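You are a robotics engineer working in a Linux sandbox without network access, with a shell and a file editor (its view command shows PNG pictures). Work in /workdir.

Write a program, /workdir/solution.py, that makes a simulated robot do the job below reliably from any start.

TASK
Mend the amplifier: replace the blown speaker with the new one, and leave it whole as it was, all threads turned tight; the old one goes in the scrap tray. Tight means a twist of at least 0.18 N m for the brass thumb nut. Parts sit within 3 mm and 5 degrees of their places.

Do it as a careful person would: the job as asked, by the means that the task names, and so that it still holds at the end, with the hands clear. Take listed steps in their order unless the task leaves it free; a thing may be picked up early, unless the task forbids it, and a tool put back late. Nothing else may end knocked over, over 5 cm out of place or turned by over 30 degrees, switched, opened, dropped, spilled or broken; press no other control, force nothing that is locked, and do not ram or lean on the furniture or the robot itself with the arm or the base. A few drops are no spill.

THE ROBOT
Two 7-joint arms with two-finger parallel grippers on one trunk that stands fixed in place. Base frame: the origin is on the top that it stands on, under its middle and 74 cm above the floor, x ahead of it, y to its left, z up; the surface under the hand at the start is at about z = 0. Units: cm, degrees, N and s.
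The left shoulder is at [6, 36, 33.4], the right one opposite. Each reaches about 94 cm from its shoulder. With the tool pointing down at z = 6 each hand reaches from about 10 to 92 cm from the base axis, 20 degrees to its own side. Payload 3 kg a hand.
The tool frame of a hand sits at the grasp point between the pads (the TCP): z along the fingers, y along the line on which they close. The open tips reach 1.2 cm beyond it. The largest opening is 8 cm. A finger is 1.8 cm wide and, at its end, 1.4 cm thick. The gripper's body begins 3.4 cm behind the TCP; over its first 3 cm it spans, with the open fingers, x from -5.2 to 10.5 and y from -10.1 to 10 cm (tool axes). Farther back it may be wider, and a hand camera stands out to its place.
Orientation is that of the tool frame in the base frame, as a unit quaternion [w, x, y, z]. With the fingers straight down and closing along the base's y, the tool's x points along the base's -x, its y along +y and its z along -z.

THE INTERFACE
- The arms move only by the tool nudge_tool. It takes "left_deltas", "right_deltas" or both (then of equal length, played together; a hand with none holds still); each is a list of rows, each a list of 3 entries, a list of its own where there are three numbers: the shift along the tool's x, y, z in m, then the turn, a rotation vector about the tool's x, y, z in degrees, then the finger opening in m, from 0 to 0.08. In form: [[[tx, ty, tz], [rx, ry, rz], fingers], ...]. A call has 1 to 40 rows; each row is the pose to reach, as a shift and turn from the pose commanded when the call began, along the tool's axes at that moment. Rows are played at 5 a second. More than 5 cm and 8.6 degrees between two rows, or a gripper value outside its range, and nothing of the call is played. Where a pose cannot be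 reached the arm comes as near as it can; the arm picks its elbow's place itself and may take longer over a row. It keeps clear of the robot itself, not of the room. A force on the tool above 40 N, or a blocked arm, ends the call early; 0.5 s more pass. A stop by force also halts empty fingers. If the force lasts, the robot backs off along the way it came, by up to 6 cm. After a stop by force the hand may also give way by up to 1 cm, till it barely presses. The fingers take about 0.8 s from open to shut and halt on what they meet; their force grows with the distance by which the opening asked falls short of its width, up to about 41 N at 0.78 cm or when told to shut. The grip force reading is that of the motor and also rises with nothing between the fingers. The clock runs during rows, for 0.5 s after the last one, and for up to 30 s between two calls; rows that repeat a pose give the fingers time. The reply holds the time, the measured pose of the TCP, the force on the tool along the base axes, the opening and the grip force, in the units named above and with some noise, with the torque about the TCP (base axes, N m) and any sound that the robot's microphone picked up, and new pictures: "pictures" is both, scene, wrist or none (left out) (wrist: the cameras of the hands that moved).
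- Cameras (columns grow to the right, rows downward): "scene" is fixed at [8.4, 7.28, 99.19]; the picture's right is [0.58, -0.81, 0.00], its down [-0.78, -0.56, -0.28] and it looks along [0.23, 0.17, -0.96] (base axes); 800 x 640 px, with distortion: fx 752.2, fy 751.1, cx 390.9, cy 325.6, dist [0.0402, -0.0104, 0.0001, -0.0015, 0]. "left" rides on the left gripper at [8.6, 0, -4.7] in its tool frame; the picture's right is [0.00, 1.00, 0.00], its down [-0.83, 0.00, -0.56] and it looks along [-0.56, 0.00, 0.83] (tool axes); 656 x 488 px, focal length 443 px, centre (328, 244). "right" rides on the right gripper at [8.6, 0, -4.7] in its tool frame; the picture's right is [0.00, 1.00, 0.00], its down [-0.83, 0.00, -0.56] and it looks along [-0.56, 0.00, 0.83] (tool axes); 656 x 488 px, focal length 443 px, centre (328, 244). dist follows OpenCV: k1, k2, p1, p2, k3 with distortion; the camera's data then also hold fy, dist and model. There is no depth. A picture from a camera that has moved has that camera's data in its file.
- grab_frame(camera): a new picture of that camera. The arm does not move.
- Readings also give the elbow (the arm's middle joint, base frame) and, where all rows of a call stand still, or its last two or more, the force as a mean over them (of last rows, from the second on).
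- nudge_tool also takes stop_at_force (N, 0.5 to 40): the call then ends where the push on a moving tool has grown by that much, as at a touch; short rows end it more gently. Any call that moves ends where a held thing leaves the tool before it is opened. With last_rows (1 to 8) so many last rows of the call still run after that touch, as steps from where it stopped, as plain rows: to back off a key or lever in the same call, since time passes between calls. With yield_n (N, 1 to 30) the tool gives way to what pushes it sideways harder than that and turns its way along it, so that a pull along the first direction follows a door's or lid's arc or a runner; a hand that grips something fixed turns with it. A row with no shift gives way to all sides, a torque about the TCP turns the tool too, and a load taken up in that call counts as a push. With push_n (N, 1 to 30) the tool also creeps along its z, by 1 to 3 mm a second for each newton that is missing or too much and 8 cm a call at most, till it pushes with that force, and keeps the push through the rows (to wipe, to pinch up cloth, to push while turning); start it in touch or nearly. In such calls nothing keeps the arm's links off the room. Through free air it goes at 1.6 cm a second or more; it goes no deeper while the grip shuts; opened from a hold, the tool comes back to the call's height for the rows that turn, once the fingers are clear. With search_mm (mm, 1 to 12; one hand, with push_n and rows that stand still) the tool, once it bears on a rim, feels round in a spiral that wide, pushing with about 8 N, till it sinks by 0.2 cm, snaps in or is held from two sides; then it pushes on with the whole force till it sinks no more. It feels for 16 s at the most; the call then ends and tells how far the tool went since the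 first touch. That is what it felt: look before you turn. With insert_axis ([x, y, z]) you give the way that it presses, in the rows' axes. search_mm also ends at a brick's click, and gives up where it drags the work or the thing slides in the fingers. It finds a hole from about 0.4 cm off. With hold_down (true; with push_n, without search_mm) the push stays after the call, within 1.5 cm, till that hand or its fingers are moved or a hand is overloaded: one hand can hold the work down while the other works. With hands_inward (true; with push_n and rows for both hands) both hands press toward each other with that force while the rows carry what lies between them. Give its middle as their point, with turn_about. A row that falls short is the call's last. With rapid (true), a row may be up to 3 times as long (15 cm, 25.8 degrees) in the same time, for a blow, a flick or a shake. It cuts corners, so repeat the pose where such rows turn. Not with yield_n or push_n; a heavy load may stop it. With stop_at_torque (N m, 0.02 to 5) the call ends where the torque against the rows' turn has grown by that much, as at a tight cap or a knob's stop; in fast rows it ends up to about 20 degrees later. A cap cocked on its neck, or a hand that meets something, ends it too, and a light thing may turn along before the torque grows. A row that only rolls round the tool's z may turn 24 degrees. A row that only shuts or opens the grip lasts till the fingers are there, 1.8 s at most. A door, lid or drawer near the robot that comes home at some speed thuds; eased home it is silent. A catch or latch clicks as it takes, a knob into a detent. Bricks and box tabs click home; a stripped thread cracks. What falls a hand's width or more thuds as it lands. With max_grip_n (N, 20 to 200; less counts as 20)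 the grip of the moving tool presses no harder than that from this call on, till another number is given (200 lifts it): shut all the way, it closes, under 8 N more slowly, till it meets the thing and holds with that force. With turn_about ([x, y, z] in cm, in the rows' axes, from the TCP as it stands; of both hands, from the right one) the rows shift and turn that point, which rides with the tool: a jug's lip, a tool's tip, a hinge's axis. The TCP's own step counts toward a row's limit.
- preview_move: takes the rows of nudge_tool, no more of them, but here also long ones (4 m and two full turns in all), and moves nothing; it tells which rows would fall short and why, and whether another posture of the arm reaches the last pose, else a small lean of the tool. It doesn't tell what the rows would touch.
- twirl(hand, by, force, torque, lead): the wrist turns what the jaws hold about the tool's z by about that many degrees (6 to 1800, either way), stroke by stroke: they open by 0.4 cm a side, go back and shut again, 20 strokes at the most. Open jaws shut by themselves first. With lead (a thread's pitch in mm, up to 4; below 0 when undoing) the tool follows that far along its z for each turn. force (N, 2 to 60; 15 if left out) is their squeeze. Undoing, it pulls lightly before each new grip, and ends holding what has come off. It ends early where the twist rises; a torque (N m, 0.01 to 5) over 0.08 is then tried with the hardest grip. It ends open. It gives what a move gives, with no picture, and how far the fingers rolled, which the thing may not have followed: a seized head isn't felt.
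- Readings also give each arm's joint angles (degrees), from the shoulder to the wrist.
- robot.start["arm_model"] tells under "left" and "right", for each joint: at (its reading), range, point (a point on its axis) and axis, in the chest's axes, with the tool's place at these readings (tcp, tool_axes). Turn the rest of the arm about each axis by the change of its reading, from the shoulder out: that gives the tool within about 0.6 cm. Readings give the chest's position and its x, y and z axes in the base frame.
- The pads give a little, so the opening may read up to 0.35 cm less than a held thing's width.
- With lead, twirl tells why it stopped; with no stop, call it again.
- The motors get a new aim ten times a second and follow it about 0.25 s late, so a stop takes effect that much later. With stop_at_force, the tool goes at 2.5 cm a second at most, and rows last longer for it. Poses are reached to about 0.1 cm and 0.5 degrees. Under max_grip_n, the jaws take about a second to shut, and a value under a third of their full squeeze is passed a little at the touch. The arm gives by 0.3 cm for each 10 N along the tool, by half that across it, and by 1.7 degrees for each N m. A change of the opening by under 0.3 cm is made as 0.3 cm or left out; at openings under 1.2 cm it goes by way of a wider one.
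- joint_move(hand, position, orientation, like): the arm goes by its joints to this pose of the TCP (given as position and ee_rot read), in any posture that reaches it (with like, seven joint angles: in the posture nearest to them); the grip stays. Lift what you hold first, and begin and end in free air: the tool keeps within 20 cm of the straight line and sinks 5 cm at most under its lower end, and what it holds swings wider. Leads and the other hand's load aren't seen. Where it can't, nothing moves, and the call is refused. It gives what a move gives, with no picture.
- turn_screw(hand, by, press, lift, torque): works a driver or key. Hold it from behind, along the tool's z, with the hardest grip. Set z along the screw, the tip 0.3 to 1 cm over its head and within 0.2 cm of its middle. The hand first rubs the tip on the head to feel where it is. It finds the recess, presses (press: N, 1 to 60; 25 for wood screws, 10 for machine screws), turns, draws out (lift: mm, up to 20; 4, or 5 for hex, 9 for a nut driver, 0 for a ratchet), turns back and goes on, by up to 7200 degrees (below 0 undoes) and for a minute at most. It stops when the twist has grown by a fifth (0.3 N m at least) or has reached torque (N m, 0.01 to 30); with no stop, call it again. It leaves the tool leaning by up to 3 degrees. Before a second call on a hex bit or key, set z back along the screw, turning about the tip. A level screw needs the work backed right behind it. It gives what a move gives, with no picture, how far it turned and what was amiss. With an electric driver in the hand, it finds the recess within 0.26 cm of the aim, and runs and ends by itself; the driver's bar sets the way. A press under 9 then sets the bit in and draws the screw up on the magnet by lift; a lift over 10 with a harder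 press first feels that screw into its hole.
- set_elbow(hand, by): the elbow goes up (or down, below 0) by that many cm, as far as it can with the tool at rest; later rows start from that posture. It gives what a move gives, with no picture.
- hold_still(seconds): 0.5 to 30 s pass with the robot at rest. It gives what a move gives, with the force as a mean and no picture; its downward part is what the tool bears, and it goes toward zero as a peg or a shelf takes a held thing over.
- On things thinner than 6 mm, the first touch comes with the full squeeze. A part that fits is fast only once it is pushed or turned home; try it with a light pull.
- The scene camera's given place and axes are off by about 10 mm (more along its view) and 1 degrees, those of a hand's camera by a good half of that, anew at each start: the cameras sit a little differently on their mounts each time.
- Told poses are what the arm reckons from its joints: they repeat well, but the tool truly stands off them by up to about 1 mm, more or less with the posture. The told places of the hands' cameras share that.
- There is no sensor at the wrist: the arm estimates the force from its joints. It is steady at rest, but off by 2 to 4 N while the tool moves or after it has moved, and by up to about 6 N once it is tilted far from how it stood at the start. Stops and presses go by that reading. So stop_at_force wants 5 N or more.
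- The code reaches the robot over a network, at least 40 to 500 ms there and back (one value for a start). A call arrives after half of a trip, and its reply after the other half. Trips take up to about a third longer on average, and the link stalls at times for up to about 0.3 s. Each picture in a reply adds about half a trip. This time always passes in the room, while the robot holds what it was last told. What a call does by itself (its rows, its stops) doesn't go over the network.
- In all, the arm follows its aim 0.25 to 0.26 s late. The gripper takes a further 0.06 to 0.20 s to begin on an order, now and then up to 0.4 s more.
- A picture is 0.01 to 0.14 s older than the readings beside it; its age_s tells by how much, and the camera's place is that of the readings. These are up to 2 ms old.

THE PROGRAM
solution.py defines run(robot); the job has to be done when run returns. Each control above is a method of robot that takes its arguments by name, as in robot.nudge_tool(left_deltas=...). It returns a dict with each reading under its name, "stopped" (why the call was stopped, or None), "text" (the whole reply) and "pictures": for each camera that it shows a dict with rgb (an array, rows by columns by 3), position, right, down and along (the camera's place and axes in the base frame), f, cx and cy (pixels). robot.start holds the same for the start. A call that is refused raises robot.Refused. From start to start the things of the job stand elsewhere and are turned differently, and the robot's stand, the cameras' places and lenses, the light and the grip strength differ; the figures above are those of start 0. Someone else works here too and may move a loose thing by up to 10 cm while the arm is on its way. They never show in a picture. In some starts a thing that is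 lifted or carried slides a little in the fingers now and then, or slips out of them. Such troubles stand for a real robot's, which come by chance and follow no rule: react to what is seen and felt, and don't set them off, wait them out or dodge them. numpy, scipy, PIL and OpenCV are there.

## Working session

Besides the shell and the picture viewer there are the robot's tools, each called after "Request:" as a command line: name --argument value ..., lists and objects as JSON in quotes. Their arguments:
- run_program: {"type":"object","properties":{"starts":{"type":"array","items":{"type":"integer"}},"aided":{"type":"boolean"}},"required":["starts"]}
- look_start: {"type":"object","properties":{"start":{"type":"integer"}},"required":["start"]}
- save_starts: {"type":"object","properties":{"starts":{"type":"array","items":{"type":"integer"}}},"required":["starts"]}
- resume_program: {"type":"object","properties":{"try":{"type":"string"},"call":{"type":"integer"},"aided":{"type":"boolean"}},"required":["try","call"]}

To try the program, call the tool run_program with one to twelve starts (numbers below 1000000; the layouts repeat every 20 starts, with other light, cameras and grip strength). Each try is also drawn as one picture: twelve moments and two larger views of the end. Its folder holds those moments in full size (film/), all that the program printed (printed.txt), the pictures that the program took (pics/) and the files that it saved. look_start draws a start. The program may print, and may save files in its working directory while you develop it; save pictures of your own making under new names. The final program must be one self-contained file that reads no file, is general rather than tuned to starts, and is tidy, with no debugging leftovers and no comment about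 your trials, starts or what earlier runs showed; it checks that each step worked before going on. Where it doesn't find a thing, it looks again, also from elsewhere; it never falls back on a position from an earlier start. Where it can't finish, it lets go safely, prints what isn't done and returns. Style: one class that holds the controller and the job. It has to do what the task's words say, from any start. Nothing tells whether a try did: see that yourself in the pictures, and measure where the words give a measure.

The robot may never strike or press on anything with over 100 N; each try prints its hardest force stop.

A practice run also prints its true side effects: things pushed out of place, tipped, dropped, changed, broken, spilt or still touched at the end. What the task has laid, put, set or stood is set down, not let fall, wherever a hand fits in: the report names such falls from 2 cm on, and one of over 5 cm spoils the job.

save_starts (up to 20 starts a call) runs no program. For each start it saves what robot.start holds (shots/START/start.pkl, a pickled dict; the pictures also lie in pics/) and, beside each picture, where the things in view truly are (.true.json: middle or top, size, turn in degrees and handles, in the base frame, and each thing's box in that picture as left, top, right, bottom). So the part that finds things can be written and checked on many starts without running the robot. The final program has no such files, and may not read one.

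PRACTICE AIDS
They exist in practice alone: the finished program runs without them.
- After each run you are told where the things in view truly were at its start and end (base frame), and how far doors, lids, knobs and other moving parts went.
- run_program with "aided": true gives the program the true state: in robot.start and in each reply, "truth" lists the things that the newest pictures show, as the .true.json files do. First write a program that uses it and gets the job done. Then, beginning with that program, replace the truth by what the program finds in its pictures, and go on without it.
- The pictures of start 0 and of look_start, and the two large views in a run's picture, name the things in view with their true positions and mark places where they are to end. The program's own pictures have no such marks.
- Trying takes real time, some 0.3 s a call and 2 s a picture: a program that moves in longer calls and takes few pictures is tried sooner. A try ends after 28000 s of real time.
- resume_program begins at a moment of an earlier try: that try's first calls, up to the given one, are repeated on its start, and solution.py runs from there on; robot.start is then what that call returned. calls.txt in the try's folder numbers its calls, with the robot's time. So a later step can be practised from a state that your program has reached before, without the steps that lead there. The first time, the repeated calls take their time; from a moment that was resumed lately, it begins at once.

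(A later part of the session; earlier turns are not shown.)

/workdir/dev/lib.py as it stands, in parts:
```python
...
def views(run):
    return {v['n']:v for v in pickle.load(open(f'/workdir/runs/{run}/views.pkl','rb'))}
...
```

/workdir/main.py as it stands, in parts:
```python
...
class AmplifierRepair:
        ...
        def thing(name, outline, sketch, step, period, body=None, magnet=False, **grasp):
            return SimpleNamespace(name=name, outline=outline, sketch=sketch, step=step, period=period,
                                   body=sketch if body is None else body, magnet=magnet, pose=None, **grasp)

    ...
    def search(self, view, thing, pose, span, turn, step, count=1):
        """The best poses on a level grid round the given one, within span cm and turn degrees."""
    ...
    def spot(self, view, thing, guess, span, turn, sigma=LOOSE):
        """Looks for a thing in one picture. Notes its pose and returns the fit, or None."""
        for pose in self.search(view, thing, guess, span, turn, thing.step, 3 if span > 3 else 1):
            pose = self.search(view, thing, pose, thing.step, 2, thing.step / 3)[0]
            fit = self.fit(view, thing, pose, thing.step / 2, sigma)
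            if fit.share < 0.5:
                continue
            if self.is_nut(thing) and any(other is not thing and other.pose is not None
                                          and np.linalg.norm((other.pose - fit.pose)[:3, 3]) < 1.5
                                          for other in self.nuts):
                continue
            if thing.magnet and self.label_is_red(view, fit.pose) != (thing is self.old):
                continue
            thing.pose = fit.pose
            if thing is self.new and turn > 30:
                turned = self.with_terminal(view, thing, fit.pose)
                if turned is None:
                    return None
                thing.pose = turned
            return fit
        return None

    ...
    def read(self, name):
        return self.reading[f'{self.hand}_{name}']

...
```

View /workdir/out/a.jpg

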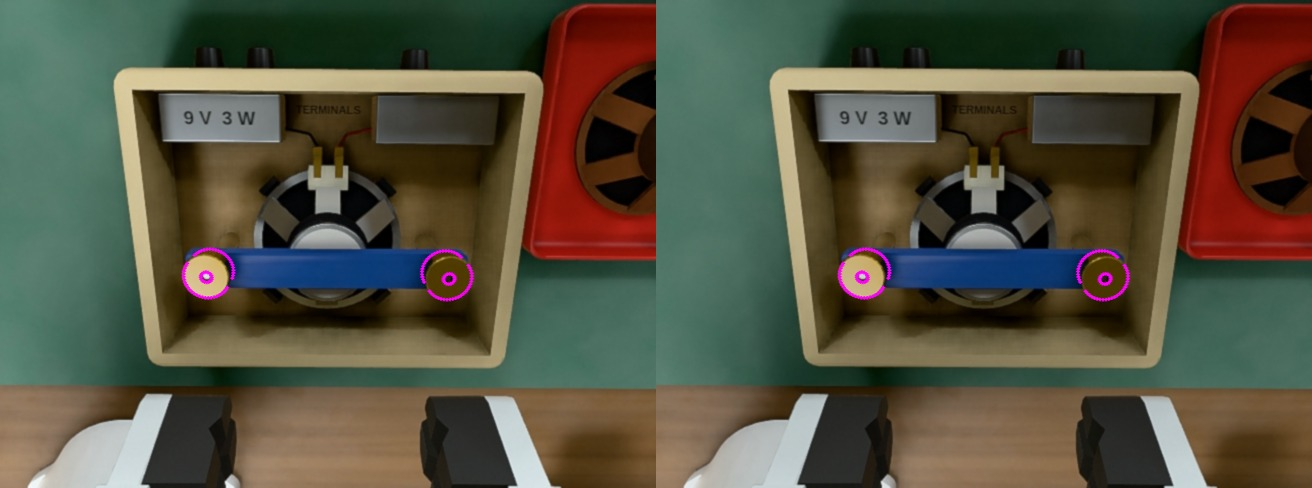

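```bash
cd /workdir && python - <<'E'
s=open('main.py').read()
a="""        for pose in self.search(view, thing, guess, span, turn, thing.step, 3 if span > 3 else 1):
            pose = self.search(view, thing, pose, thing.step, 2, thing.step / 3)[0]
            fit = self.fit"""
b="""        rough = self.search(view, thing, guess, span, turn, thing.step, 3 if span > 3 else 1)
        for pose in [self.search(view, thing, each, thing.step, 2, thing.step / 3)[0] for each in rough] + [guess]:
            fit = self.fit"""
assert a in s; s=s.replace(a,b); open('main.py','w').write(s)
E
cat > dev/trouble.py <<'E'
import sys; sys.path.insert(0,'/workdir/dev')
from lib import *
for run in sys.argv[1:]:
    V=views(run); last={}; out=[]
    for n in sorted(V):
        d=V[n]
        for t in d['truth'] or []:
            if 'centre' not in t or t['name'].startswith('brass'): continue
            k=t['name']; c=np.array(t['centre'])
            if k in last and np.linalg.norm(c-last[k])>0.5 and c[2]<5 and last[k][2]<5 and abs(c[2]-last[k][2])<0.3: out.append((n,k[:9],last[k].tolist(),c.tolist()))
            last[k]=c
    print(run,out)
E
python dev/trouble.py 016_start2{1,2,3,4,5,6} 015_start{1,2,14,18}; grep -h "# grip" runs/016_start2*/log.txt | sed -E "s/\['.*//" | awk '{print}' | sort | cut -c6- | tr -s ' ' | paste - - | cut -c1-200
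```

```text
016_start21 [(7, 'blue patc', [20.5, 63.2, 0.7], [20.5, 67.4, 0.7]), (7, 'blue patc', [20.5, 67.4, 0.7], [20.5, 63.2, 0.7]), (15, 'blue patc', [20.5, 63.2, 0.7], [20.5, 67.4, 0.7]), (15, 'blue patc', [20.5, 67.4, 0.7], [20.5, 63.2, 0.7]), (23, 'yellow pa', [20.5, -25.2, 0.7], [20.5, -29.4, 0.7]), (72, 'yellow pa', [20.5, -29.4, 0.7], [20.5, -25.2, 0.7]), (72, 'yellow pa', [20.5, -25.2, 0.7], [20.5, -29.4, 0.7]), (72, 'green pat', [20.5, -33.6, 0.7], [20.5, -37.8, 0.7]), (78, 'yellow pa', [20.5, -29.4, 0.7], [20.5, -25.2, 0.7]), (78, 'yellow pa', [20.5, -25.2, 0.7], [20.5, -29.4, 0.7]), (78, 'green pat', [20.5, -37.8, 0.7], [20.5, -33.6, 0.7]), (78, 'green pat', [20.5, -33.6, 0.7], [20.5, -37.8, 0.7]), (130, 'yellow pa', [20.5, -29.4, 0.7], [20.5, -25.2, 0.7]), (130, 'yellow pa', [20.5, -25.2, 0.7], [20.5, -29.4, 0.7]), (130, 'green pat', [20.5, -37.8, 0.7], [20.5, -33.6, 0.7]), (130, 'green pat', [20.5, -33.6, 0.7], [20.5, -37.8, 0.7]), (136, 'yellow pa', [20.5, -29.4, 0.7], [20.5, -25.2, 0.7]), (136, 'yellow pa', [20.5, -25.2, 0.7], [20.5, -29.4, 0.7]), (136, 'green pat', [20.5, -37.8, 0.7], [20.5, -33.6, 0.7]), (136, 'green pat', [20.5, -33.6, 0.7], [20.5, -37.8, 0.7]), (147, 'yellow pa', [20.5, -29.4, 0.7], [20.5, -25.2, 0.7]), (147, 'yellow pa', [20.5, -25.2, 0.7], [20.5, -29.4, 0.7]), (147, 'green pat', [20.5, -37.8, 0.7], [20.5, -33.6, 0.7]), (147, 'green pat', [20.5, -33.6, 0.7], [20.5, -37.8, 0.7]), (153, 'yellow pa', [20.5, -29.4, 0.7], [20.5, -25.2, 0.7]), (153, 'yellow pa', [20.5, -25.2, 0.7], [20.5, -29.4, 0.7]), (153, 'green pat', [20.5, -37.8, 0.7], [20.5, -33.6, 0.7]), (153, 'green pat', [20.5, -33.6, 0.7], [20.5, -37.8, 0.7]), (163, 'yellow pa', [20.5, -29.4, 0.7], [20.5, -25.2, 0.7]), (163, 'yellow pa', [20.5, -25.2, 0.7], [20.5, -29.4, 0.7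]), (163, 'green pat', [20.5, -37.8, 0.7], [20.5, -33.6, 0.7]), (163, 'green pat', [20.5, -33.6, 0.7], [20.5, -37.8, 0.7]), (166, 'yellow pa', [20.5, -29.4, 0.7], [20.5, -25.2, 0.7]), (166, 'yellow pa', [20.5, -25.2, 0.7], [20.5, -29.4, 0.7]), (166, 'green pat', [20.5, -37.8, 0.7], [20.5, -33.6, 0.7]), (172, 'yellow pa', [20.5, -29.4, 0.7], [20.5, -25.2, 0.7]), (172, 'yellow pa', [20.5, -25.2, 0.7], [20.5, -29.4, 0.7]), (176, 'yellow pa', [20.5, -29.4, 0.7], [20.5, -25.2, 0.7]), (176, 'yellow pa', [20.5, -25.2, 0.7], [20.5, -29.4, 0.7]), (176, 'green pat', [20.5, -33.6, 0.7], [20.5, -37.8, 0.7]), (178, 'yellow pa', [20.5, -29.4, 0.7], [20.5, -25.2, 0.7]), (178, 'yellow pa', [20.5, -25.2, 0.7], [20.5, -29.4, 0.7]), (178, 'green pat', [20.5, -37.8, 0.7], [20.5, -33.6, 0.7]), (178, 'green pat', [20.5, -33.6, 0.7], [20.5, -37.8, 0.7]), (180, 'yellow pa', [20.5, -29.4, 0.7], [20.5, -25.2, 0.7]), (180, 'yellow pa', [20.5, -25.2, 0.7], [20.5, -29.4, 0.7]), (180, 'green pat', [20.5, -37.8, 0.7], [20.5, -33.6, 0.7]), (180, 'green pat', [20.5, -33.6, 0.7], [20.5, -37.8, 0.7]), (182, 'yellow pa', [20.5, -29.4, 0.7], [20.5, -25.2, 0.7]), (182, 'yellow pa', [20.5, -25.2, 0.7], [20.5, -29.4, 0.7]), (182, 'green pat', [20.5, -37.8, 0.7], [20.5, -33.6, 0.7]), (182, 'green pat', [20.5, -33.6, 0.7], [20.5, -37.8, 0.7]), (184, 'yellow pa', [20.5, -29.4, 0.7], [20.5, -25.2, 0.7]), (184, 'yellow pa', [20.5, -25.2, 0.7], [20.5, -29.4, 0.7]), (184, 'green pat', [20.5, -37.8, 0.7], [20.5, -33.6, 0.7]), (184, 'green pat', [20.5, -33.6, 0.7], [20.5, -37.8, 0.7]), (186, 'yellow pa', [20.5, -29.4, 0.7], [20.5, -25.2, 0.7]), (186, 'yellow pa', [20.5, -25.2, 0.7], [20.5, -29.4, 0.7]), (186, 'green pat', [20.5, -37.8, 0.7], [20.5, -33.6, 0.7]), (186, 'green pat', [20.5, -33.6, 0.7], [20.5, -37.8, 0.7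]), (188, 'yellow pa', [20.5, -29.4, 0.7], [20.5, -25.2, 0.7]), (188, 'yellow pa', [20.5, -25.2, 0.7], [20.5, -29.4, 0.7]), (188, 'green pat', [20.5, -37.8, 0.7], [20.5, -33.6, 0.7]), (188, 'green pat', [20.5, -33.6, 0.7], [20.5, -37.8, 0.7]), (190, 'blue patc', [20.5, 63.2, 0.7], [20.5, 67.4, 0.7]), (190, 'yellow pa', [20.5, -29.4, 0.7], [20.5, -25.2, 0.7]), (190, 'yellow pa', [20.5, -25.2, 0.7], [20.5, -29.4, 0.7]), (192, 'yellow pa', [20.5, -29.4, 0.7], [20.5, -25.2, 0.7]), (192, 'yellow pa', [20.5, -25.2, 0.7], [20.5, -29.4, 0.7]), (192, 'green pat', [20.5, -37.8, 0.7], [20.5, -33.6, 0.7]), (192, 'green pat', [20.5, -33.6, 0.7], [20.5, -37.8, 0.7]), (200, 'yellow pa', [20.5, -29.4, 0.7], [20.5, -25.2, 0.7]), (200, 'yellow pa', [20.5, -25.2, 0.7], [20.5, -29.4, 0.7]), (200, 'green pat', [20.5, -37.8, 0.7], [20.5, -33.6, 0.7]), (200, 'green pat', [20.5, -33.6, 0.7], [20.5, -37.8, 0.7]), (206, 'yellow pa', [20.5, -29.4, 0.7], [20.5, -25.2, 0.7]), (206, 'yellow pa', [20.5, -25.2, 0.7], [20.5, -29.4, 0.7]), (206, 'green pat', [20.5, -37.8, 0.7], [20.5, -33.6, 0.7]), (206, 'green pat', [20.5, -33.6, 0.7], [20.5, -37.8, 0.7]), (210, 'yellow pa', [20.5, -29.4, 0.7], [20.5, -25.2, 0.7]), (210, 'yellow pa', [20.5, -25.2, 0.7], [20.5, -29.4, 0.7]), (210, 'green pat', [20.5, -37.8, 0.7], [20.5, -33.6, 0.7]), (210, 'green pat', [20.5, -33.6, 0.7], [20.5, -37.8, 0.7]), (217, 'yellow pa', [20.5, -29.4, 0.7], [20.5, -25.2, 0.7]), (217, 'yellow pa', [20.5, -25.2, 0.7], [20.5, -29.4, 0.7]), (217, 'green pat', [20.5, -37.8, 0.7], [20.5, -33.6, 0.7]), (217, 'green pat', [20.5, -33.6, 0.7], [20.5, -37.8, 0.7]), (224, 'yellow pa', [20.5, -29.4, 0.7], [20.5, -25.2, 0.7]), (224, 'yellow pa', [20.5, -25.2, 0.7], [20.5, -29.4, 0.7]), (224, 'green pat', [20.5, -37.8, 0.7], [20.5, -33.6, 0.7]),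 (224, 'green pat', [20.5, -33.6, 0.7], [20.5, -37.8, 0.7]), (229, 'yellow pa', [20.5, -29.4, 0.7], [20.5, -25.2, 0.7]), (229, 'yellow pa', [20.5, -25.2, 0.7], [20.5, -29.4, 0.7]), (229, 'green pat', [20.5, -37.8, 0.7], [20.5, -33.6, 0.7]), (229, 'green pat', [20.5, -33.6, 0.7], [20.5, -37.8, 0.7]), (245, 'yellow pa', [20.5, -29.4, 0.7], [20.5, -25.2, 0.7]), (245, 'yellow pa', [20.5, -25.2, 0.7], [20.5, -29.4, 0.7]), (245, 'green pat', [20.5, -37.8, 0.7], [20.5, -33.6, 0.7]), (245, 'green pat', [20.5, -33.6, 0.7], [20.5, -37.8, 0.7]), (280, 'yellow pa', [20.5, -29.4, 0.7], [20.5, -25.2, 0.7]), (280, 'yellow pa', [20.5, -25.2, 0.7], [20.5, -29.4, 0.7]), (280, 'green pat', [20.5, -37.8, 0.7], [20.5, -33.6, 0.7]), (280, 'green pat', [20.5, -33.6, 0.7], [20.5, -37.8, 0.7]), (287, 'yellow pa', [20.5, -29.4, 0.7], [20.5, -25.2, 0.7]), (287, 'yellow pa', [20.5, -25.2, 0.7], [20.5, -29.4, 0.7]), (314, 'yellow pa', [20.5, -29.4, 0.7], [20.5, -25.2, 0.7]), (314, 'yellow pa', [20.5, -25.2, 0.7], [20.5, -29.4, 0.7]), (361, 'yellow pa', [20.5, -29.4, 0.7], [20.5, -25.2, 0.7]), (361, 'yellow pa', [20.5, -25.2, 0.7], [20.5, -29.4, 0.7]), (384, 'yellow pa', [20.5, -29.4, 0.7], [20.5, -25.2, 0.7]), (384, 'yellow pa', [20.5, -25.2, 0.7], [20.5, -29.4, 0.7]), (384, 'green pat', [20.5, -37.8, 0.7], [20.5, -33.6, 0.7]), (384, 'green pat', [20.5, -33.6, 0.7], [20.5, -37.8, 0.7]), (386, 'yellow pa', [20.5, -29.4, 0.7], [20.5, -25.2, 0.7]), (386, 'yellow pa', [20.5, -25.2, 0.7], [20.5, -29.4, 0.7]), (386, 'green pat', [20.5, -37.8, 0.7], [20.5, -33.6, 0.7]), (386, 'green pat', [20.5, -33.6, 0.7], [20.5, -37.8, 0.7])]
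016_start22 [(15, 'blue patc', [20.5, 63.2, 0.7], [20.5, 67.4, 0.7]), (15, 'blue patc', [20.5, 67.4, 0.7], [20.5, 63.2, 0.7]), (186, 'blue patc', [20.5, 63.2, 0.7], [20.5, 67.4, 0.7]), (186, 'red patch', [20.5, 71.6, 0.7], [20.5, 75.8, 0.7]), (188, 'blue patc', [20.5, 67.4, 0.7], [20.5, 63.2, 0.7])]
016_start23 [(5, 'blue patc', [20.5, 67.4, 0.7], [20.5, 63.2, 0.7]), (5, 'red patch', [20.5, 71.6, 0.7], [20.5, 75.8, 0.7]), (7, 'blue patc', [20.5, 63.2, 0.7], [20.5, 67.4, 0.7]), (7, 'blue patc', [20.5, 67.4, 0.7], [20.5, 63.2, 0.7]), (7, 'red patch', [20.5, 75.8, 0.7], [20.5, 71.6, 0.7]), (7, 'red patch', [20.5, 71.6, 0.7], [20.5, 75.8, 0.7]), (9, 'blue patc', [20.5, 63.2, 0.7], [20.5, 67.4, 0.7]), (9, 'blue patc', [20.5, 67.4, 0.7], [20.5, 63.2, 0.7]), (9, 'red patch', [20.5, 75.8, 0.7], [20.5, 71.6, 0.7]), (9, 'red patch', [20.5, 71.6, 0.7], [20.5, 75.8, 0.7]), (11, 'blue patc', [20.5, 63.2, 0.7], [20.5, 67.4, 0.7]), (11, 'blue patc', [20.5, 67.4, 0.7], [20.5, 63.2, 0.7]), (11, 'red patch', [20.5, 75.8, 0.7], [20.5, 71.6, 0.7]), (11, 'red patch', [20.5, 71.6, 0.7], [20.5, 75.8, 0.7]), (13, 'blue patc', [20.5, 63.2, 0.7], [20.5, 67.4, 0.7]), (13, 'blue patc', [20.5, 67.4, 0.7], [20.5, 63.2, 0.7]), (13, 'red patch', [20.5, 75.8, 0.7], [20.5, 71.6, 0.7]), (13, 'red patch', [20.5, 71.6, 0.7], [20.5, 75.8, 0.7]), (15, 'blue patc', [20.5, 63.2, 0.7], [20.5, 67.4, 0.7]), (15, 'blue patc', [20.5, 67.4, 0.7], [20.5, 63.2, 0.7]), (15, 'red patch', [20.5, 75.8, 0.7], [20.5, 71.6, 0.7]), (15, 'red patch', [20.5, 71.6, 0.7], [20.5, 75.8, 0.7]), (17, 'blue patc', [20.5, 63.2, 0.7], [20.5, 67.4, 0.7]), (17, 'blue patc', [20.5, 67.4, 0.7], [20.5, 63.2, 0.7]), (17, 'red patch', [20.5, 75.8, 0.7], [20.5, 71.6, 0.7]), (17, 'red patch', [20.5, 71.6, 0.7], [20.5, 75.8, 0.7]), (19, 'blue patc',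 [20.5, 63.2, 0.7], [20.5, 67.4, 0.7]), (19, 'blue patc', [20.5, 67.4, 0.7], [20.5, 63.2, 0.7]), (19, 'red patch', [20.5, 75.8, 0.7], [20.5, 71.6, 0.7]), (19, 'red patch', [20.5, 71.6, 0.7], [20.5, 75.8, 0.7]), (21, 'blue patc', [20.5, 63.2, 0.7], [20.5, 67.4, 0.7]), (21, 'blue patc', [20.5, 67.4, 0.7], [20.5, 63.2, 0.7]), (21, 'red patch', [20.5, 75.8, 0.7], [20.5, 71.6, 0.7]), (21, 'red patch', [20.5, 71.6, 0.7], [20.5, 75.8, 0.7]), (23, 'blue patc', [20.5, 63.2, 0.7], [20.5, 67.4, 0.7]), (23, 'blue patc', [20.5, 67.4, 0.7], [20.5, 63.2, 0.7]), (23, 'red patch', [20.5, 75.8, 0.7], [20.5, 71.6, 0.7]), (67, 'blue patc', [20.5, 63.2, 0.7], [20.5, 67.4, 0.7]), (76, 'blue patc', [20.5, 67.4, 0.7], [20.5, 63.2, 0.7]), (76, 'blue patc', [20.5, 63.2, 0.7], [20.5, 67.4, 0.7]), (76, 'red patch', [20.5, 71.6, 0.7], [20.5, 75.8, 0.7]), (127, 'blue patc', [20.5, 67.4, 0.7], [20.5, 63.2, 0.7]), (133, 'blue patc', [20.5, 63.2, 0.7], [20.5, 67.4, 0.7]), (133, 'blue patc', [20.5, 67.4, 0.7], [20.5, 63.2, 0.7]), (136, 'blue patc', [20.5, 63.2, 0.7], [20.5, 67.4, 0.7]), (136, 'blue patc', [20.5, 67.4, 0.7], [20.5, 63.2, 0.7]), (136, 'red patch', [20.5, 75.8, 0.7], [20.5, 71.6, 0.7]), (136, 'red patch', [20.5, 71.6, 0.7], [20.5, 75.8, 0.7]), (144, 'blue patc', [20.5, 63.2, 0.7], [20.5, 67.4, 0.7]), (144, 'blue patc', [20.5, 67.4, 0.7], [20.5, 63.2, 0.7]), (150, 'blue patc', [20.5, 63.2, 0.7], [20.5, 67.4, 0.7]), (150, 'blue patc', [20.5, 67.4, 0.7], [20.5, 63.2, 0.7]), (153, 'blue patc', [20.5, 63.2, 0.7], [20.5, 67.4, 0.7]), (153, 'blue patc', [20.5, 67.4, 0.7], [20.5, 63.2, 0.7]), (153, 'red patch', [20.5, 75.8, 0.7], [20.5, 71.6, 0.7]), (153, 'red patch', [20.5, 71.6, 0.7], [20.5, 75.8, 0.7]), (160, 'blue patc', [20.5, 63.2, 0.7], [20.5, 67.4, 0.7]), (187, 'blue patc', [20.5, 67.4, 0.7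], [20.5, 63.2, 0.7]), (187, 'blue patc', [20.5, 63.2, 0.7], [20.5, 67.4, 0.7]), (187, 'red patch', [20.5, 75.8, 0.7], [20.5, 71.6, 0.7]), (191, 'blue patc', [20.5, 67.4, 0.7], [20.5, 63.2, 0.7]), (191, 'blue patc', [20.5, 63.2, 0.7], [20.5, 67.4, 0.7]), (191, 'red patch', [20.5, 71.6, 0.7], [20.5, 75.8, 0.7]), (210, 'blue patc', [20.5, 67.4, 0.7], [20.5, 63.2, 0.7]), (210, 'blue patc', [20.5, 63.2, 0.7], [20.5, 67.4, 0.7]), (217, 'blue patc', [20.5, 67.4, 0.7], [20.5, 63.2, 0.7]), (217, 'blue patc', [20.5, 63.2, 0.7], [20.5, 67.4, 0.7]), (217, 'red patch', [20.5, 75.8, 0.7], [20.5, 71.6, 0.7]), (217, 'red patch', [20.5, 71.6, 0.7], [20.5, 75.8, 0.7]), (223, 'blue patc', [20.5, 67.4, 0.7], [20.5, 63.2, 0.7]), (223, 'blue patc', [20.5, 63.2, 0.7], [20.5, 67.4, 0.7]), (223, 'red patch', [20.5, 75.8, 0.7], [20.5, 71.6, 0.7]), (223, 'red patch', [20.5, 71.6, 0.7], [20.5, 75.8, 0.7]), (226, 'blue patc', [20.5, 67.4, 0.7], [20.5, 63.2, 0.7]), (226, 'blue patc', [20.5, 63.2, 0.7], [20.5, 67.4, 0.7]), (233, 'blue patc', [20.5, 67.4, 0.7], [20.5, 63.2, 0.7]), (233, 'blue patc', [20.5, 63.2, 0.7], [20.5, 67.4, 0.7]), (233, 'red patch', [20.5, 75.8, 0.7], [20.5, 71.6, 0.7]), (233, 'red patch', [20.5, 71.6, 0.7], [20.5, 75.8, 0.7]), (260, 'blue patc', [20.5, 67.4, 0.7], [20.5, 63.2, 0.7]), (267, 'blue patc', [20.5, 63.2, 0.7], [20.5, 67.4, 0.7]), (269, 'blue patc', [20.5, 67.4, 0.7], [20.5, 63.2, 0.7]), (269, 'blue patc', [20.5, 63.2, 0.7], [20.5, 67.4, 0.7]), (269, 'red patch', [20.5, 75.8, 0.7], [20.5, 71.6, 0.7]), (269, 'red patch', [20.5, 71.6, 0.7], [20.5, 75.8, 0.7]), (271, 'blue patc', [20.5, 67.4, 0.7], [20.5, 63.2, 0.7]), (271, 'blue patc', [20.5, 63.2, 0.7], [20.5, 67.4, 0.7]), (298, 'blue patc', [20.5, 67.4, 0.7], [20.5, 63.2, 0.7]), (298, 'blue patc', [20.5, 63.2, 0.7],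 [20.5, 67.4, 0.7]), (329, 'blue patc', [20.5, 67.4, 0.7], [20.5, 63.2, 0.7]), (329, 'blue patc', [20.5, 63.2, 0.7], [20.5, 67.4, 0.7]), (329, 'red patch', [20.5, 75.8, 0.7], [20.5, 71.6, 0.7]), (329, 'red patch', [20.5, 71.6, 0.7], [20.5, 75.8, 0.7]), (363, 'blue patc', [20.5, 67.4, 0.7], [20.5, 63.2, 0.7]), (363, 'blue patc', [20.5, 63.2, 0.7], [20.5, 67.4, 0.7]), (383, 'blue patc', [20.5, 67.4, 0.7], [20.5, 63.2, 0.7]), (383, 'blue patc', [20.5, 63.2, 0.7], [20.5, 67.4, 0.7]), (383, 'red patch', [20.5, 75.8, 0.7], [20.5, 71.6, 0.7]), (383, 'red patch', [20.5, 71.6, 0.7], [20.5, 75.8, 0.7]), (385, 'blue patc', [20.5, 67.4, 0.7], [20.5, 63.2, 0.7]), (385, 'blue patc', [20.5, 63.2, 0.7], [20.5, 67.4, 0.7]), (385, 'red patch', [20.5, 75.8, 0.7], [20.5, 71.6, 0.7]), (385, 'red patch', [20.5, 71.6, 0.7], [20.5, 75.8, 0.7]), (387, 'blue patc', [20.5, 67.4, 0.7], [20.5, 63.2, 0.7]), (387, 'blue patc', [20.5, 63.2, 0.7], [20.5, 67.4, 0.7]), (387, 'red patch', [20.5, 75.8, 0.7], [20.5, 71.6, 0.7]), (387, 'red patch', [20.5, 71.6, 0.7], [20.5, 75.8, 0.7]), (389, 'blue patc', [20.5, 67.4, 0.7], [20.5, 63.2, 0.7]), (389, 'blue patc', [20.5, 63.2, 0.7], [20.5, 67.4, 0.7]), (389, 'red patch', [20.5, 75.8, 0.7], [20.5, 71.6, 0.7]), (389, 'red patch', [20.5, 71.6, 0.7], [20.5, 75.8, 0.7]), (391, 'blue patc', [20.5, 67.4, 0.7], [20.5, 63.2, 0.7]), (391, 'blue patc', [20.5, 63.2, 0.7], [20.5, 67.4, 0.7]), (391, 'red patch', [20.5, 75.8, 0.7], [20.5, 71.6, 0.7]), (391, 'red patch', [20.5, 71.6, 0.7], [20.5, 75.8, 0.7]), (393, 'blue patc', [20.5, 67.4, 0.7], [20.5, 63.2, 0.7]), (393, 'blue patc', [20.5, 63.2, 0.7], [20.5, 67.4, 0.7]), (393, 'red patch', [20.5, 75.8, 0.7], [20.5, 71.6, 0.7]), (393, 'red patch', [20.5, 71.6, 0.7], [20.5, 75.8, 0.7]), (395, 'blue patc', [20.5, 67.4, 0.7], [20.5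, 63.2, 0.7]), (395, 'blue patc', [20.5, 63.2, 0.7], [20.5, 67.4, 0.7]), (395, 'red patch', [20.5, 75.8, 0.7], [20.5, 71.6, 0.7]), (395, 'red patch', [20.5, 71.6, 0.7], [20.5, 75.8, 0.7]), (397, 'blue patc', [20.5, 67.4, 0.7], [20.5, 63.2, 0.7]), (397, 'blue patc', [20.5, 63.2, 0.7], [20.5, 67.4, 0.7]), (397, 'red patch', [20.5, 75.8, 0.7], [20.5, 71.6, 0.7]), (397, 'red patch', [20.5, 71.6, 0.7], [20.5, 75.8, 0.7]), (399, 'blue patc', [20.5, 67.4, 0.7], [20.5, 63.2, 0.7]), (399, 'blue patc', [20.5, 63.2, 0.7], [20.5, 67.4, 0.7]), (399, 'red patch', [20.5, 75.8, 0.7], [20.5, 71.6, 0.7]), (399, 'red patch', [20.5, 71.6, 0.7], [20.5, 75.8, 0.7]), (401, 'blue patc', [20.5, 67.4, 0.7], [20.5, 63.2, 0.7]), (401, 'blue patc', [20.5, 63.2, 0.7], [20.5, 67.4, 0.7]), (401, 'red patch', [20.5, 75.8, 0.7], [20.5, 71.6, 0.7]), (401, 'red patch', [20.5, 71.6, 0.7], [20.5, 75.8, 0.7])]
< truncated lines 4-7 >
....7], [20.5, -37.8, 0.7]), (285, 'yellow pa', [20.5, -29.4, 0.7], [20.5, -25.2, 0.7]), (285, 'yellow pa', [20.5, -25.2, 0.7], [20.5, -29.4, 0.7]), (295, 'yellow pa', [20.5, -29.4, 0.7], [20.5, -25.2, 0.7]), (295, 'yellow pa', [20.5, -25.2, 0.7], [20.5, -29.4, 0.7]), (305, 'yellow pa', [20.5, -29.4, 0.7], [20.5, -25.2, 0.7]), (305, 'yellow pa', [20.5, -25.2, 0.7], [20.5, -29.4, 0.7]), (315, 'yellow pa', [20.5, -29.4, 0.7], [20.5, -25.2, 0.7]), (315, 'yellow pa', [20.5, -25.2, 0.7], [20.5, -29.4, 0.7]), (324, 'yellow pa', [20.5, -29.4, 0.7], [20.5, -25.2, 0.7]), (324, 'yellow pa', [20.5, -25.2, 0.7], [20.5, -29.4, 0.7]), (334, 'yellow pa', [20.5, -29.4, 0.7], [20.5, -25.2, 0.7]), (334, 'yellow pa', [20.5, -25.2, 0.7], [20.5, -29.4, 0.7]), (344, 'yellow pa', [20.5, -29.4, 0.7], [20.5, -25.2, 0.7]), (344, 'yellow pa', [20.5, -25.2, 0.7], [20.5, -29.4, 0.7]), (370, 'yellow pa', [20.5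, -29.4, 0.7], [20.5, -25.2, 0.7]), (370, 'yellow pa', [20.5, -25.2, 0.7], [20.5, -29.4, 0.7]), (424, 'yellow pa', [20.5, -29.4, 0.7], [20.5, -25.2, 0.7]), (424, 'yellow pa', [20.5, -25.2, 0.7], [20.5, -29.4, 0.7])]
015_start2 [(15, 'blue patc', [20.5, 63.2, 0.7], [20.5, 67.4, 0.7]), (15, 'blue patc', [20.5, 67.4, 0.7], [20.5, 63.2, 0.7]), (390, 'yellow pa', [20.5, -25.2, 0.7], [20.5, -29.4, 0.7]), (392, 'yellow pa', [20.5, -29.4, 0.7], [20.5, -25.2, 0.7]), (392, 'yellow pa', [20.5, -25.2, 0.7], [20.5, -29.4, 0.7])]
015_start14 [(23, 'yellow pa', [20.5, -25.2, 0.7], [20.5, -29.4, 0.7]), (67, 'yellow pa', [20.5, -29.4, 0.7], [20.5, -25.2, 0.7]), (67, 'yellow pa', [20.5, -25.2, 0.7], [20.5, -29.4, 0.7]), (73, 'yellow pa', [20.5, -29.4, 0.7], [20.5, -25.2, 0.7]), (73, 'yellow pa', [20.5, -25.2, 0.7], [20.5, -29.4, 0.7]), (126, 'yellow pa', [20.5, -29.4, 0.7], [20.5, -25.2, 0.7]), (126, 'yellow pa', [20.5, -25.2, 0.7], [20.5, -29.4, 0.7]), (132, 'yellow pa', [20.5, -29.4, 0.7], [20.5, -25.2, 0.7]), (132, 'yellow pa', [20.5, -25.2, 0.7], [20.5, -29.4, 0.7]), (143, 'yellow pa', [20.5, -29.4, 0.7], [20.5, -25.2, 0.7]), (143, 'yellow pa', [20.5, -25.2, 0.7], [20.5, -29.4, 0.7]), (149, 'yellow pa', [20.5, -29.4, 0.7], [20.5, -25.2, 0.7]), (149, 'yellow pa', [20.5, -25.2, 0.7], [20.5, -29.4, 0.7]), (159, 'yellow pa', [20.5, -29.4, 0.7], [20.5, -25.2, 0.7]), (159, 'yellow pa', [20.5, -25.2, 0.7], [20.5, -29.4, 0.7]), (162, 'yellow pa', [20.5, -29.4, 0.7], [20.5, -25.2, 0.7]), (162, 'yellow pa', [20.5, -25.2, 0.7], [20.5, -29.4, 0.7]), (168, 'yellow pa', [20.5, -29.4, 0.7], [20.5, -25.2, 0.7]), (168, 'yellow pa', [20.5, -25.2, 0.7], [20.5, -29.4, 0.7]), (172, 'yellow pa', [20.5, -29.4, 0.7], [20.5, -25.2, 0.7]), (172, 'yellow pa', [20.5, -25.2, 0.7], [20.5, -29.4, 0.7]), (174, 'yellow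 pa', [20.5, -29.4, 0.7], [20.5, -25.2, 0.7]), (174, 'yellow pa', [20.5, -25.2, 0.7], [20.5, -29.4, 0.7]), (176, 'yellow pa', [20.5, -29.4, 0.7], [20.5, -25.2, 0.7]), (176, 'yellow pa', [20.5, -25.2, 0.7], [20.5, -29.4, 0.7]), (178, 'yellow pa', [20.5, -29.4, 0.7], [20.5, -25.2, 0.7]), (178, 'yellow pa', [20.5, -25.2, 0.7], [20.5, -29.4, 0.7]), (180, 'yellow pa', [20.5, -29.4, 0.7], [20.5, -25.2, 0.7]), (180, 'yellow pa', [20.5, -25.2, 0.7], [20.5, -29.4, 0.7]), (182, 'yellow pa', [20.5, -29.4, 0.7], [20.5, -25.2, 0.7]), (182, 'yellow pa', [20.5, -25.2, 0.7], [20.5, -29.4, 0.7]), (184, 'yellow pa', [20.5, -29.4, 0.7], [20.5, -25.2, 0.7]), (184, 'yellow pa', [20.5, -25.2, 0.7], [20.5, -29.4, 0.7]), (186, 'yellow pa', [20.5, -29.4, 0.7], [20.5, -25.2, 0.7]), (186, 'yellow pa', [20.5, -25.2, 0.7], [20.5, -29.4, 0.7]), (188, 'yellow pa', [20.5, -29.4, 0.7], [20.5, -25.2, 0.7]), (188, 'yellow pa', [20.5, -25.2, 0.7], [20.5, -29.4, 0.7]), (195, 'yellow pa', [20.5, -29.4, 0.7], [20.5, -25.2, 0.7]), (195, 'yellow pa', [20.5, -25.2, 0.7], [20.5, -29.4, 0.7]), (197, 'yellow pa', [20.5, -29.4, 0.7], [20.5, -25.2, 0.7]), (197, 'yellow pa', [20.5, -25.2, 0.7], [20.5, -29.4, 0.7]), (206, 'yellow pa', [20.5, -29.4, 0.7], [20.5, -25.2, 0.7]), (206, 'yellow pa', [20.5, -25.2, 0.7], [20.5, -29.4, 0.7]), (208, 'yellow pa', [20.5, -29.4, 0.7], [20.5, -25.2, 0.7]), (208, 'yellow pa', [20.5, -25.2, 0.7], [20.5, -29.4, 0.7]), (212, 'yellow pa', [20.5, -29.4, 0.7], [20.5, -25.2, 0.7]), (212, 'yellow pa', [20.5, -25.2, 0.7], [20.5, -29.4, 0.7]), (219, 'yellow pa', [20.5, -29.4, 0.7], [20.5, -25.2, 0.7]), (219, 'yellow pa', [20.5, -25.2, 0.7], [20.5, -29.4, 0.7]), (223, 'yellow pa', [20.5, -29.4, 0.7], [20.5, -25.2, 0.7]), (223, 'yellow pa', [20.5, -25.2, 0.7], [20.5, -29.4, 0.7]), (232, 'yellow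 pa', [20.5, -29.4, 0.7], [20.5, -25.2, 0.7]), (232, 'yellow pa', [20.5, -25.2, 0.7], [20.5, -29.4, 0.7]), (234, 'yellow pa', [20.5, -29.4, 0.7], [20.5, -25.2, 0.7]), (234, 'yellow pa', [20.5, -25.2, 0.7], [20.5, -29.4, 0.7]), (236, 'yellow pa', [20.5, -29.4, 0.7], [20.5, -25.2, 0.7]), (236, 'yellow pa', [20.5, -25.2, 0.7], [20.5, -29.4, 0.7]), (243, 'yellow pa', [20.5, -29.4, 0.7], [20.5, -25.2, 0.7]), (243, 'yellow pa', [20.5, -25.2, 0.7], [20.5, -29.4, 0.7]), (250, 'yellow pa', [20.5, -29.4, 0.7], [20.5, -25.2, 0.7]), (250, 'yellow pa', [20.5, -25.2, 0.7], [20.5, -29.4, 0.7]), (266, 'yellow pa', [20.5, -29.4, 0.7], [20.5, -25.2, 0.7]), (266, 'yellow pa', [20.5, -25.2, 0.7], [20.5, -29.4, 0.7]), (298, 'yellow pa', [20.5, -29.4, 0.7], [20.5, -25.2, 0.7]), (298, 'yellow pa', [20.5, -25.2, 0.7], [20.5, -29.4, 0.7]), (305, 'yellow pa', [20.5, -29.4, 0.7], [20.5, -25.2, 0.7]), (305, 'yellow pa', [20.5, -25.2, 0.7], [20.5, -29.4, 0.7]), (331, 'yellow pa', [20.5, -29.4, 0.7], [20.5, -25.2, 0.7]), (331, 'yellow pa', [20.5, -25.2, 0.7], [20.5, -29.4, 0.7]), (376, 'yellow pa', [20.5, -29.4, 0.7], [20.5, -25.2, 0.7]), (376, 'yellow pa', [20.5, -25.2, 0.7], [20.5, -29.4, 0.7])]
015_start18 [(5, 'blue patc', [20.5, 67.4, 0.7], [20.5, 63.2, 0.7]), (7, 'blue patc', [20.5, 63.2, 0.7], [20.5, 67.4, 0.7]), (7, 'blue patc', [20.5, 67.4, 0.7], [20.5, 63.2, 0.7]), (9, 'blue patc', [20.5, 63.2, 0.7], [20.5, 67.4, 0.7]), (9, 'blue patc', [20.5, 67.4, 0.7], [20.5, 63.2, 0.7]), (11, 'blue patc', [20.5, 63.2, 0.7], [20.5, 67.4, 0.7]), (11, 'blue patc', [20.5, 67.4, 0.7], [20.5, 63.2, 0.7]), (13, 'blue patc', [20.5, 63.2, 0.7], [20.5, 67.4, 0.7]), (13, 'blue patc', [20.5, 67.4, 0.7], [20.5, 63.2, 0.7]), (15, 'blue patc', [20.5, 63.2, 0.7], [20.5, 67.4, 0.7]), (15, 'blue patc', [20.5, 67.4, 0.7],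 [20.5, 63.2, 0.7]), (17, 'blue patc', [20.5, 63.2, 0.7], [20.5, 67.4, 0.7]), (17, 'blue patc', [20.5, 67.4, 0.7], [20.5, 63.2, 0.7]), (19, 'blue patc', [20.5, 63.2, 0.7], [20.5, 67.4, 0.7]), (19, 'blue patc', [20.5, 67.4, 0.7], [20.5, 63.2, 0.7]), (21, 'blue patc', [20.5, 63.2, 0.7], [20.5, 67.4, 0.7]), (21, 'blue patc', [20.5, 67.4, 0.7], [20.5, 63.2, 0.7]), (23, 'blue patc', [20.5, 63.2, 0.7], [20.5, 67.4, 0.7]), (23, 'blue patc', [20.5, 67.4, 0.7], [20.5, 63.2, 0.7]), (67, 'yellow pa', [20.5, -25.2, 0.7], [20.5, -29.4, 0.7]), (73, 'yellow pa', [20.5, -29.4, 0.7], [20.5, -25.2, 0.7]), (73, 'yellow pa', [20.5, -25.2, 0.7], [20.5, -29.4, 0.7]), (76, 'blue patc', [20.5, 63.2, 0.7], [20.5, 67.4, 0.7]), (126, 'yellow pa', [20.5, -29.4, 0.7], [20.5, -25.2, 0.7]), (126, 'yellow pa', [20.5, -25.2, 0.7], [20.5, -29.4, 0.7]), (132, 'yellow pa', [20.5, -29.4, 0.7], [20.5, -25.2, 0.7]), (132, 'yellow pa', [20.5, -25.2, 0.7], [20.5, -29.4, 0.7]), (135, 'blue patc', [20.5, 67.4, 0.7], [20.5, 63.2, 0.7]), (143, 'yellow pa', [20.5, -29.4, 0.7], [20.5, -25.2, 0.7]), (143, 'yellow pa', [20.5, -25.2, 0.7], [20.5, -29.4, 0.7]), (149, 'yellow pa', [20.5, -29.4, 0.7], [20.5, -25.2, 0.7]), (149, 'yellow pa', [20.5, -25.2, 0.7], [20.5, -29.4, 0.7]), (152, 'blue patc', [20.5, 63.2, 0.7], [20.5, 67.4, 0.7]), (152, 'blue patc', [20.5, 67.4, 0.7], [20.5, 63.2, 0.7]), (159, 'yellow pa', [20.5, -29.4, 0.7], [20.5, -25.2, 0.7]), (159, 'yellow pa', [20.5, -25.2, 0.7], [20.5, -29.4, 0.7]), (162, 'yellow pa', [20.5, -29.4, 0.7], [20.5, -25.2, 0.7]), (162, 'yellow pa', [20.5, -25.2, 0.7], [20.5, -29.4, 0.7]), (168, 'yellow pa', [20.5, -29.4, 0.7], [20.5, -25.2, 0.7]), (168, 'yellow pa', [20.5, -25.2, 0.7], [20.5, -29.4, 0.7]), (172, 'yellow pa', [20.5, -29.4, 0.7], [20.5, -25.2, 0.7]), (172, 'yellow pa',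 [20.5, -25.2, 0.7], [20.5, -29.4, 0.7]), (174, 'yellow pa', [20.5, -29.4, 0.7], [20.5, -25.2, 0.7]), (174, 'yellow pa', [20.5, -25.2, 0.7], [20.5, -29.4, 0.7]), (176, 'yellow pa', [20.5, -29.4, 0.7], [20.5, -25.2, 0.7]), (176, 'yellow pa', [20.5, -25.2, 0.7], [20.5, -29.4, 0.7]), (178, 'yellow pa', [20.5, -29.4, 0.7], [20.5, -25.2, 0.7]), (178, 'yellow pa', [20.5, -25.2, 0.7], [20.5, -29.4, 0.7]), (180, 'yellow pa', [20.5, -29.4, 0.7], [20.5, -25.2, 0.7]), (180, 'yellow pa', [20.5, -25.2, 0.7], [20.5, -29.4, 0.7]), (182, 'yellow pa', [20.5, -29.4, 0.7], [20.5, -25.2, 0.7]), (182, 'yellow pa', [20.5, -25.2, 0.7], [20.5, -29.4, 0.7]), (184, 'yellow pa', [20.5, -29.4, 0.7], [20.5, -25.2, 0.7]), (184, 'yellow pa', [20.5, -25.2, 0.7], [20.5, -29.4, 0.7]), (186, 'blue patc', [20.5, 63.2, 0.7], [20.5, 67.4, 0.7]), (186, 'yellow pa', [20.5, -29.4, 0.7], [20.5, -25.2, 0.7]), (188, 'new speak', [25.6, 40.8, 3.4], [34.1, 41.1, 3.4]), (188, 'blue patc', [20.5, 67.4, 0.7], [20.5, 63.2, 0.7]), (188, 'blue patc', [20.5, 63.2, 0.7], [20.5, 67.4, 0.7]), (190, 'blue patc', [20.5, 67.4, 0.7], [20.5, 63.2, 0.7]), (190, 'blue patc', [20.5, 63.2, 0.7], [20.5, 67.4, 0.7]), (192, 'blue patc', [20.5, 67.4, 0.7], [20.5, 63.2, 0.7]), (192, 'blue patc', [20.5, 63.2, 0.7], [20.5, 67.4, 0.7]), (200, 'blue patc', [20.5, 67.4, 0.7], [20.5, 63.2, 0.7]), (200, 'blue patc', [20.5, 63.2, 0.7], [20.5, 67.4, 0.7]), (206, 'blue patc', [20.5, 67.4, 0.7], [20.5, 63.2, 0.7]), (206, 'blue patc', [20.5, 63.2, 0.7], [20.5, 67.4, 0.7]), (208, 'blue patc', [20.5, 67.4, 0.7], [20.5, 63.2, 0.7]), (208, 'blue patc', [20.5, 63.2, 0.7], [20.5, 67.4, 0.7]), (217, 'yellow pa', [20.5, -25.2, 0.7], [20.5, -29.4, 0.7]), (224, 'yellow pa', [20.5, -29.4, 0.7], [20.5, -25.2, 0.7]), (224, 'yellow pa', [20.5, -25.2, 0.7], [20.5, -29.4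, 0.7]), (226, 'yellow pa', [20.5, -29.4, 0.7], [20.5, -25.2, 0.7]), (226, 'yellow pa', [20.5, -25.2, 0.7], [20.5, -29.4, 0.7]), (231, 'yellow pa', [20.5, -29.4, 0.7], [20.5, -25.2, 0.7]), (231, 'yellow pa', [20.5, -25.2, 0.7], [20.5, -29.4, 0.7]), (238, 'blue patc', [20.5, 67.4, 0.7], [20.5, 63.2, 0.7]), (238, 'blue patc', [20.5, 63.2, 0.7], [20.5, 67.4, 0.7]), (244, 'blue patc', [20.5, 67.4, 0.7], [20.5, 63.2, 0.7]), (244, 'blue patc', [20.5, 63.2, 0.7], [20.5, 67.4, 0.7]), (247, 'yellow pa', [20.5, -29.4, 0.7], [20.5, -25.2, 0.7]), (247, 'yellow pa', [20.5, -25.2, 0.7], [20.5, -29.4, 0.7]), (254, 'blue patc', [20.5, 67.4, 0.7], [20.5, 63.2, 0.7]), (254, 'blue patc', [20.5, 63.2, 0.7], [20.5, 67.4, 0.7]), (281, 'yellow pa', [20.5, -29.4, 0.7], [20.5, -25.2, 0.7]), (281, 'yellow pa', [20.5, -25.2, 0.7], [20.5, -29.4, 0.7]), (288, 'yellow pa', [20.5, -29.4, 0.7], [20.5, -25.2, 0.7]), (288, 'blue patc', [20.5, 67.4, 0.7], [20.5, 63.2, 0.7]), (288, 'blue patc', [20.5, 63.2, 0.7], [20.5, 67.4, 0.7]), (314, 'blue patc', [20.5, 67.4, 0.7], [20.5, 63.2, 0.7]), (314, 'blue patc', [20.5, 63.2, 0.7], [20.5, 67.4, 0.7]), (345, 'blue patc', [20.5, 67.4, 0.7], [20.5, 63.2, 0.7]), (345, 'blue patc', [20.5, 63.2, 0.7], [20.5, 67.4, 0.7]), (365, 'blue patc', [20.5, 67.4, 0.7], [20.5, 63.2, 0.7]), (365, 'blue patc', [20.5, 63.2, 0.7], [20.5, 67.4, 0.7]), (386, 'blue patc', [20.5, 67.4, 0.7], [20.5, 63.2, 0.7]), (386, 'blue patc', [20.5, 63.2, 0.7], [20.5, 67.4, 0.7]), (388, 'blue patc', [20.5, 67.4, 0.7], [20.5, 63.2, 0.7]), (388, 'blue patc', [20.5, 63.2, 0.7], [20.5, 67.4, 0.7]), (390, 'blue patc', [20.5, 67.4, 0.7], [20.5, 63.2, 0.7]), (390, 'blue patc', [20.5, 63.2, 0.7], [20.5, 67.4, 0.7]), (392, 'blue patc', [20.5, 67.4, 0.7], [20.5, 63.2, 0.7]), (392, 'blue patc', [20.5, 63.2, 0.7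], [20.5, 67.4, 0.7]), (394, 'blue patc', [20.5, 67.4, 0.7], [20.5, 63.2, 0.7]), (394, 'blue patc', [20.5, 63.2, 0.7], [20.5, 67.4, 0.7])]
grip blown speaker [ 0. -0.03 4.52][-0.1 -0.1 31. ] 	grip blown speaker [ 0.13 -0. 4.43][ 0.3 0.2 30.5] 
grip blown speaker [-0. -0.01 4.41][-0.2 -0.2 30.8] 	grip blown speaker [-0.02 0.03 4.39][-0.2 0.2 31. ] 
grip blown speaker [-0.02 -0.01 4.39][-0.1 -0.2 30.6] 	grip blown speaker [-0.02 -0.02 4.52][-0.2 -0.2 31.2] 
grip blown speaker [-0.04 -0. 4.43][ 0.1 -0. 30.4] 	grip blown speaker [-0.05 -0. 4.42][ 0.4 0. 30.4] 
grip blown speaker [-0.06 0. 4.42][ 0.2 0.2 30.5] 	grip blown speaker [-0.07 0.02 4.4 ][-0.2 0.2 30.6] 
grip blown speaker [-0.07 -0.01 4.4 ][ 0.1 0.1 31.1] 	grip blown speaker [0.14 0. 4.43][ 0.3 0.2 30.5] 
grip clamp bar [ 0.01 -0.01 1.44][ 0.1 0.6 90.1] 	grip clamp bar [ 0.14 -0.01 1.41][-0.2 -0. 90. ] 
grip clamp bar [ 0.16 -0.02 1.44][ 0.3 -0.2 90.1] 	grip clamp bar [ 0.21 -0.04 1.53][-0.1 0.1 90. ] 
grip clamp bar [ 0.23 -0.01 1.43][ 0. 0.5 90.3] 	grip clamp bar [-0.01 0.01 1.37][-0.2 0.2 89.8] 
grip clamp bar [-0.06 -0.03 1.45][ 0.5 -0.2 90. ] 	grip clamp bar [0.02 0.02 1.45][-0.2 0. 89.9] 
grip clamp bar [0.08 0.03 1.43][ 0.2 0.1 89.9] 	grip clamp bar [0.11 0.02 1.44][-0. -0. 90.1] 
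grip clamp bar [0.14 0.01 1.33][-0.2 0. 90.3] 	grip clamp bar [0.2 0.03 1.44][ 0.1 0.2 89.8] 
grip new speaker [ 0.06 -0.03 4.39][ 0.3 0.2 30. ] 	grip new speaker [ 0.12 -0.04 4.48][-0.2 0.6 30.4] 
grip new speaker [-0. -0.04 4.43][ 0.6 0. 19.9] 	grip new speaker [-0.02 -0.02 4.47][ -0. -0.1 -149.8] 
grip new speaker [-0.03 0.04 4.36][ -0.1 -0. -20.4] 	grip new speaker [-2.44 0.05 3.64][-34.1 -5.1 81.6] 
grip new speaker [-2.45 0.01 3.68][-12.4 32.2 156.7] 	grip new speaker [-2.49 -0.03 3.71][ 18.7 28.9 -145. ] 
grip new speaker [-2.53 -0.01 3.52][ 12.9 31.8 -156.1] 	grip new speaker [-2.58 -0. 3.68][ 18.4 29.1 -145.2] 
grip new speaker [0. 0. 4.48][-0.1 -0.2 50.2] 	grip thumb nut [ 0. -0.02 1.5 ][-0. -0.5 -0. ] 
grip thumb nut [ 0.01 -0.02 1.41][-0. -0.2 10.3] 	grip thumb nut [ 0.01 -0.03 1.51][ 0.2 0.1 -0. ] 
grip thumb nut [ 0.02 -0. 1.49][-0.3 0.1 0. ] 	grip thumb nut [ 0.03 -0.04 1.54][-0.3 0.2 0. ] 
grip thumb nut [ 0.04 -0.02 1.55][-0.1 0.5 -0. ] 	grip thumb nut [-0. -0. 1.49][ 0.3 0.2 -0. ] 
grip thumb nut [-0.01 -0.01 1.48][-0.2 0.3 -0. ] 	grip thumb nut [-0.02 0. 1.48][0.4 0.1 9.7] 
grip thumb nut [-0.02 0.01 1.47][0.3 0.3 0. ] 	grip thumb nut [-0.02 -0.02 1.48][0.4 0.1 9.7] 
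grip thumb nut [-0.03 0. 1.5 ][ 0.3 -0. 70. ] 	grip thumb nut [-0.03 -0.04 1.46][ 1. -2.2 -0. ] 
grip thumb nut [-0.04 0. 1.45][ 0.4 -0.1 30.1] 	grip thumb nut [-0.04 0.03 1.32][ 0.1 -0.3 19.9] 
grip thumb nut [-0.05 -0. 1.42][-0.2 -0.2 -0. ] 	grip thumb nut [-0.06 0. 1.42][ 0.3 -0.1 70. ] 
grip thumb nut [-0.09 -0.01 1.48][ 0. -0. 69.6] 	grip thumb nut [-0.13 0.02 1.43][-0.1 0.5 19.9] 
grip thumb nut [0. 0.02 1.4 ][-0.4 0.4 10. ] 	grip thumb nut [0.01 0.02 1.52][ 0.2 -0.4 -0.1] 
grip thumb nut [0.01 0.03 1.42][-0.3 0.4 10. ] 	grip thumb nut [0.01 0.04 1.42][-0.3 0.3 10. ] 
grip thumb nut [0.03 0.01 1.52][-0.2 -0.2 10. ] 	grip thumb nut [0.05 0.01 1.57][ 0.2 0.2 -0. ] 
grip thumb nut [0.06 0.01 1.59][-0. -0.2 0. ] 	
```

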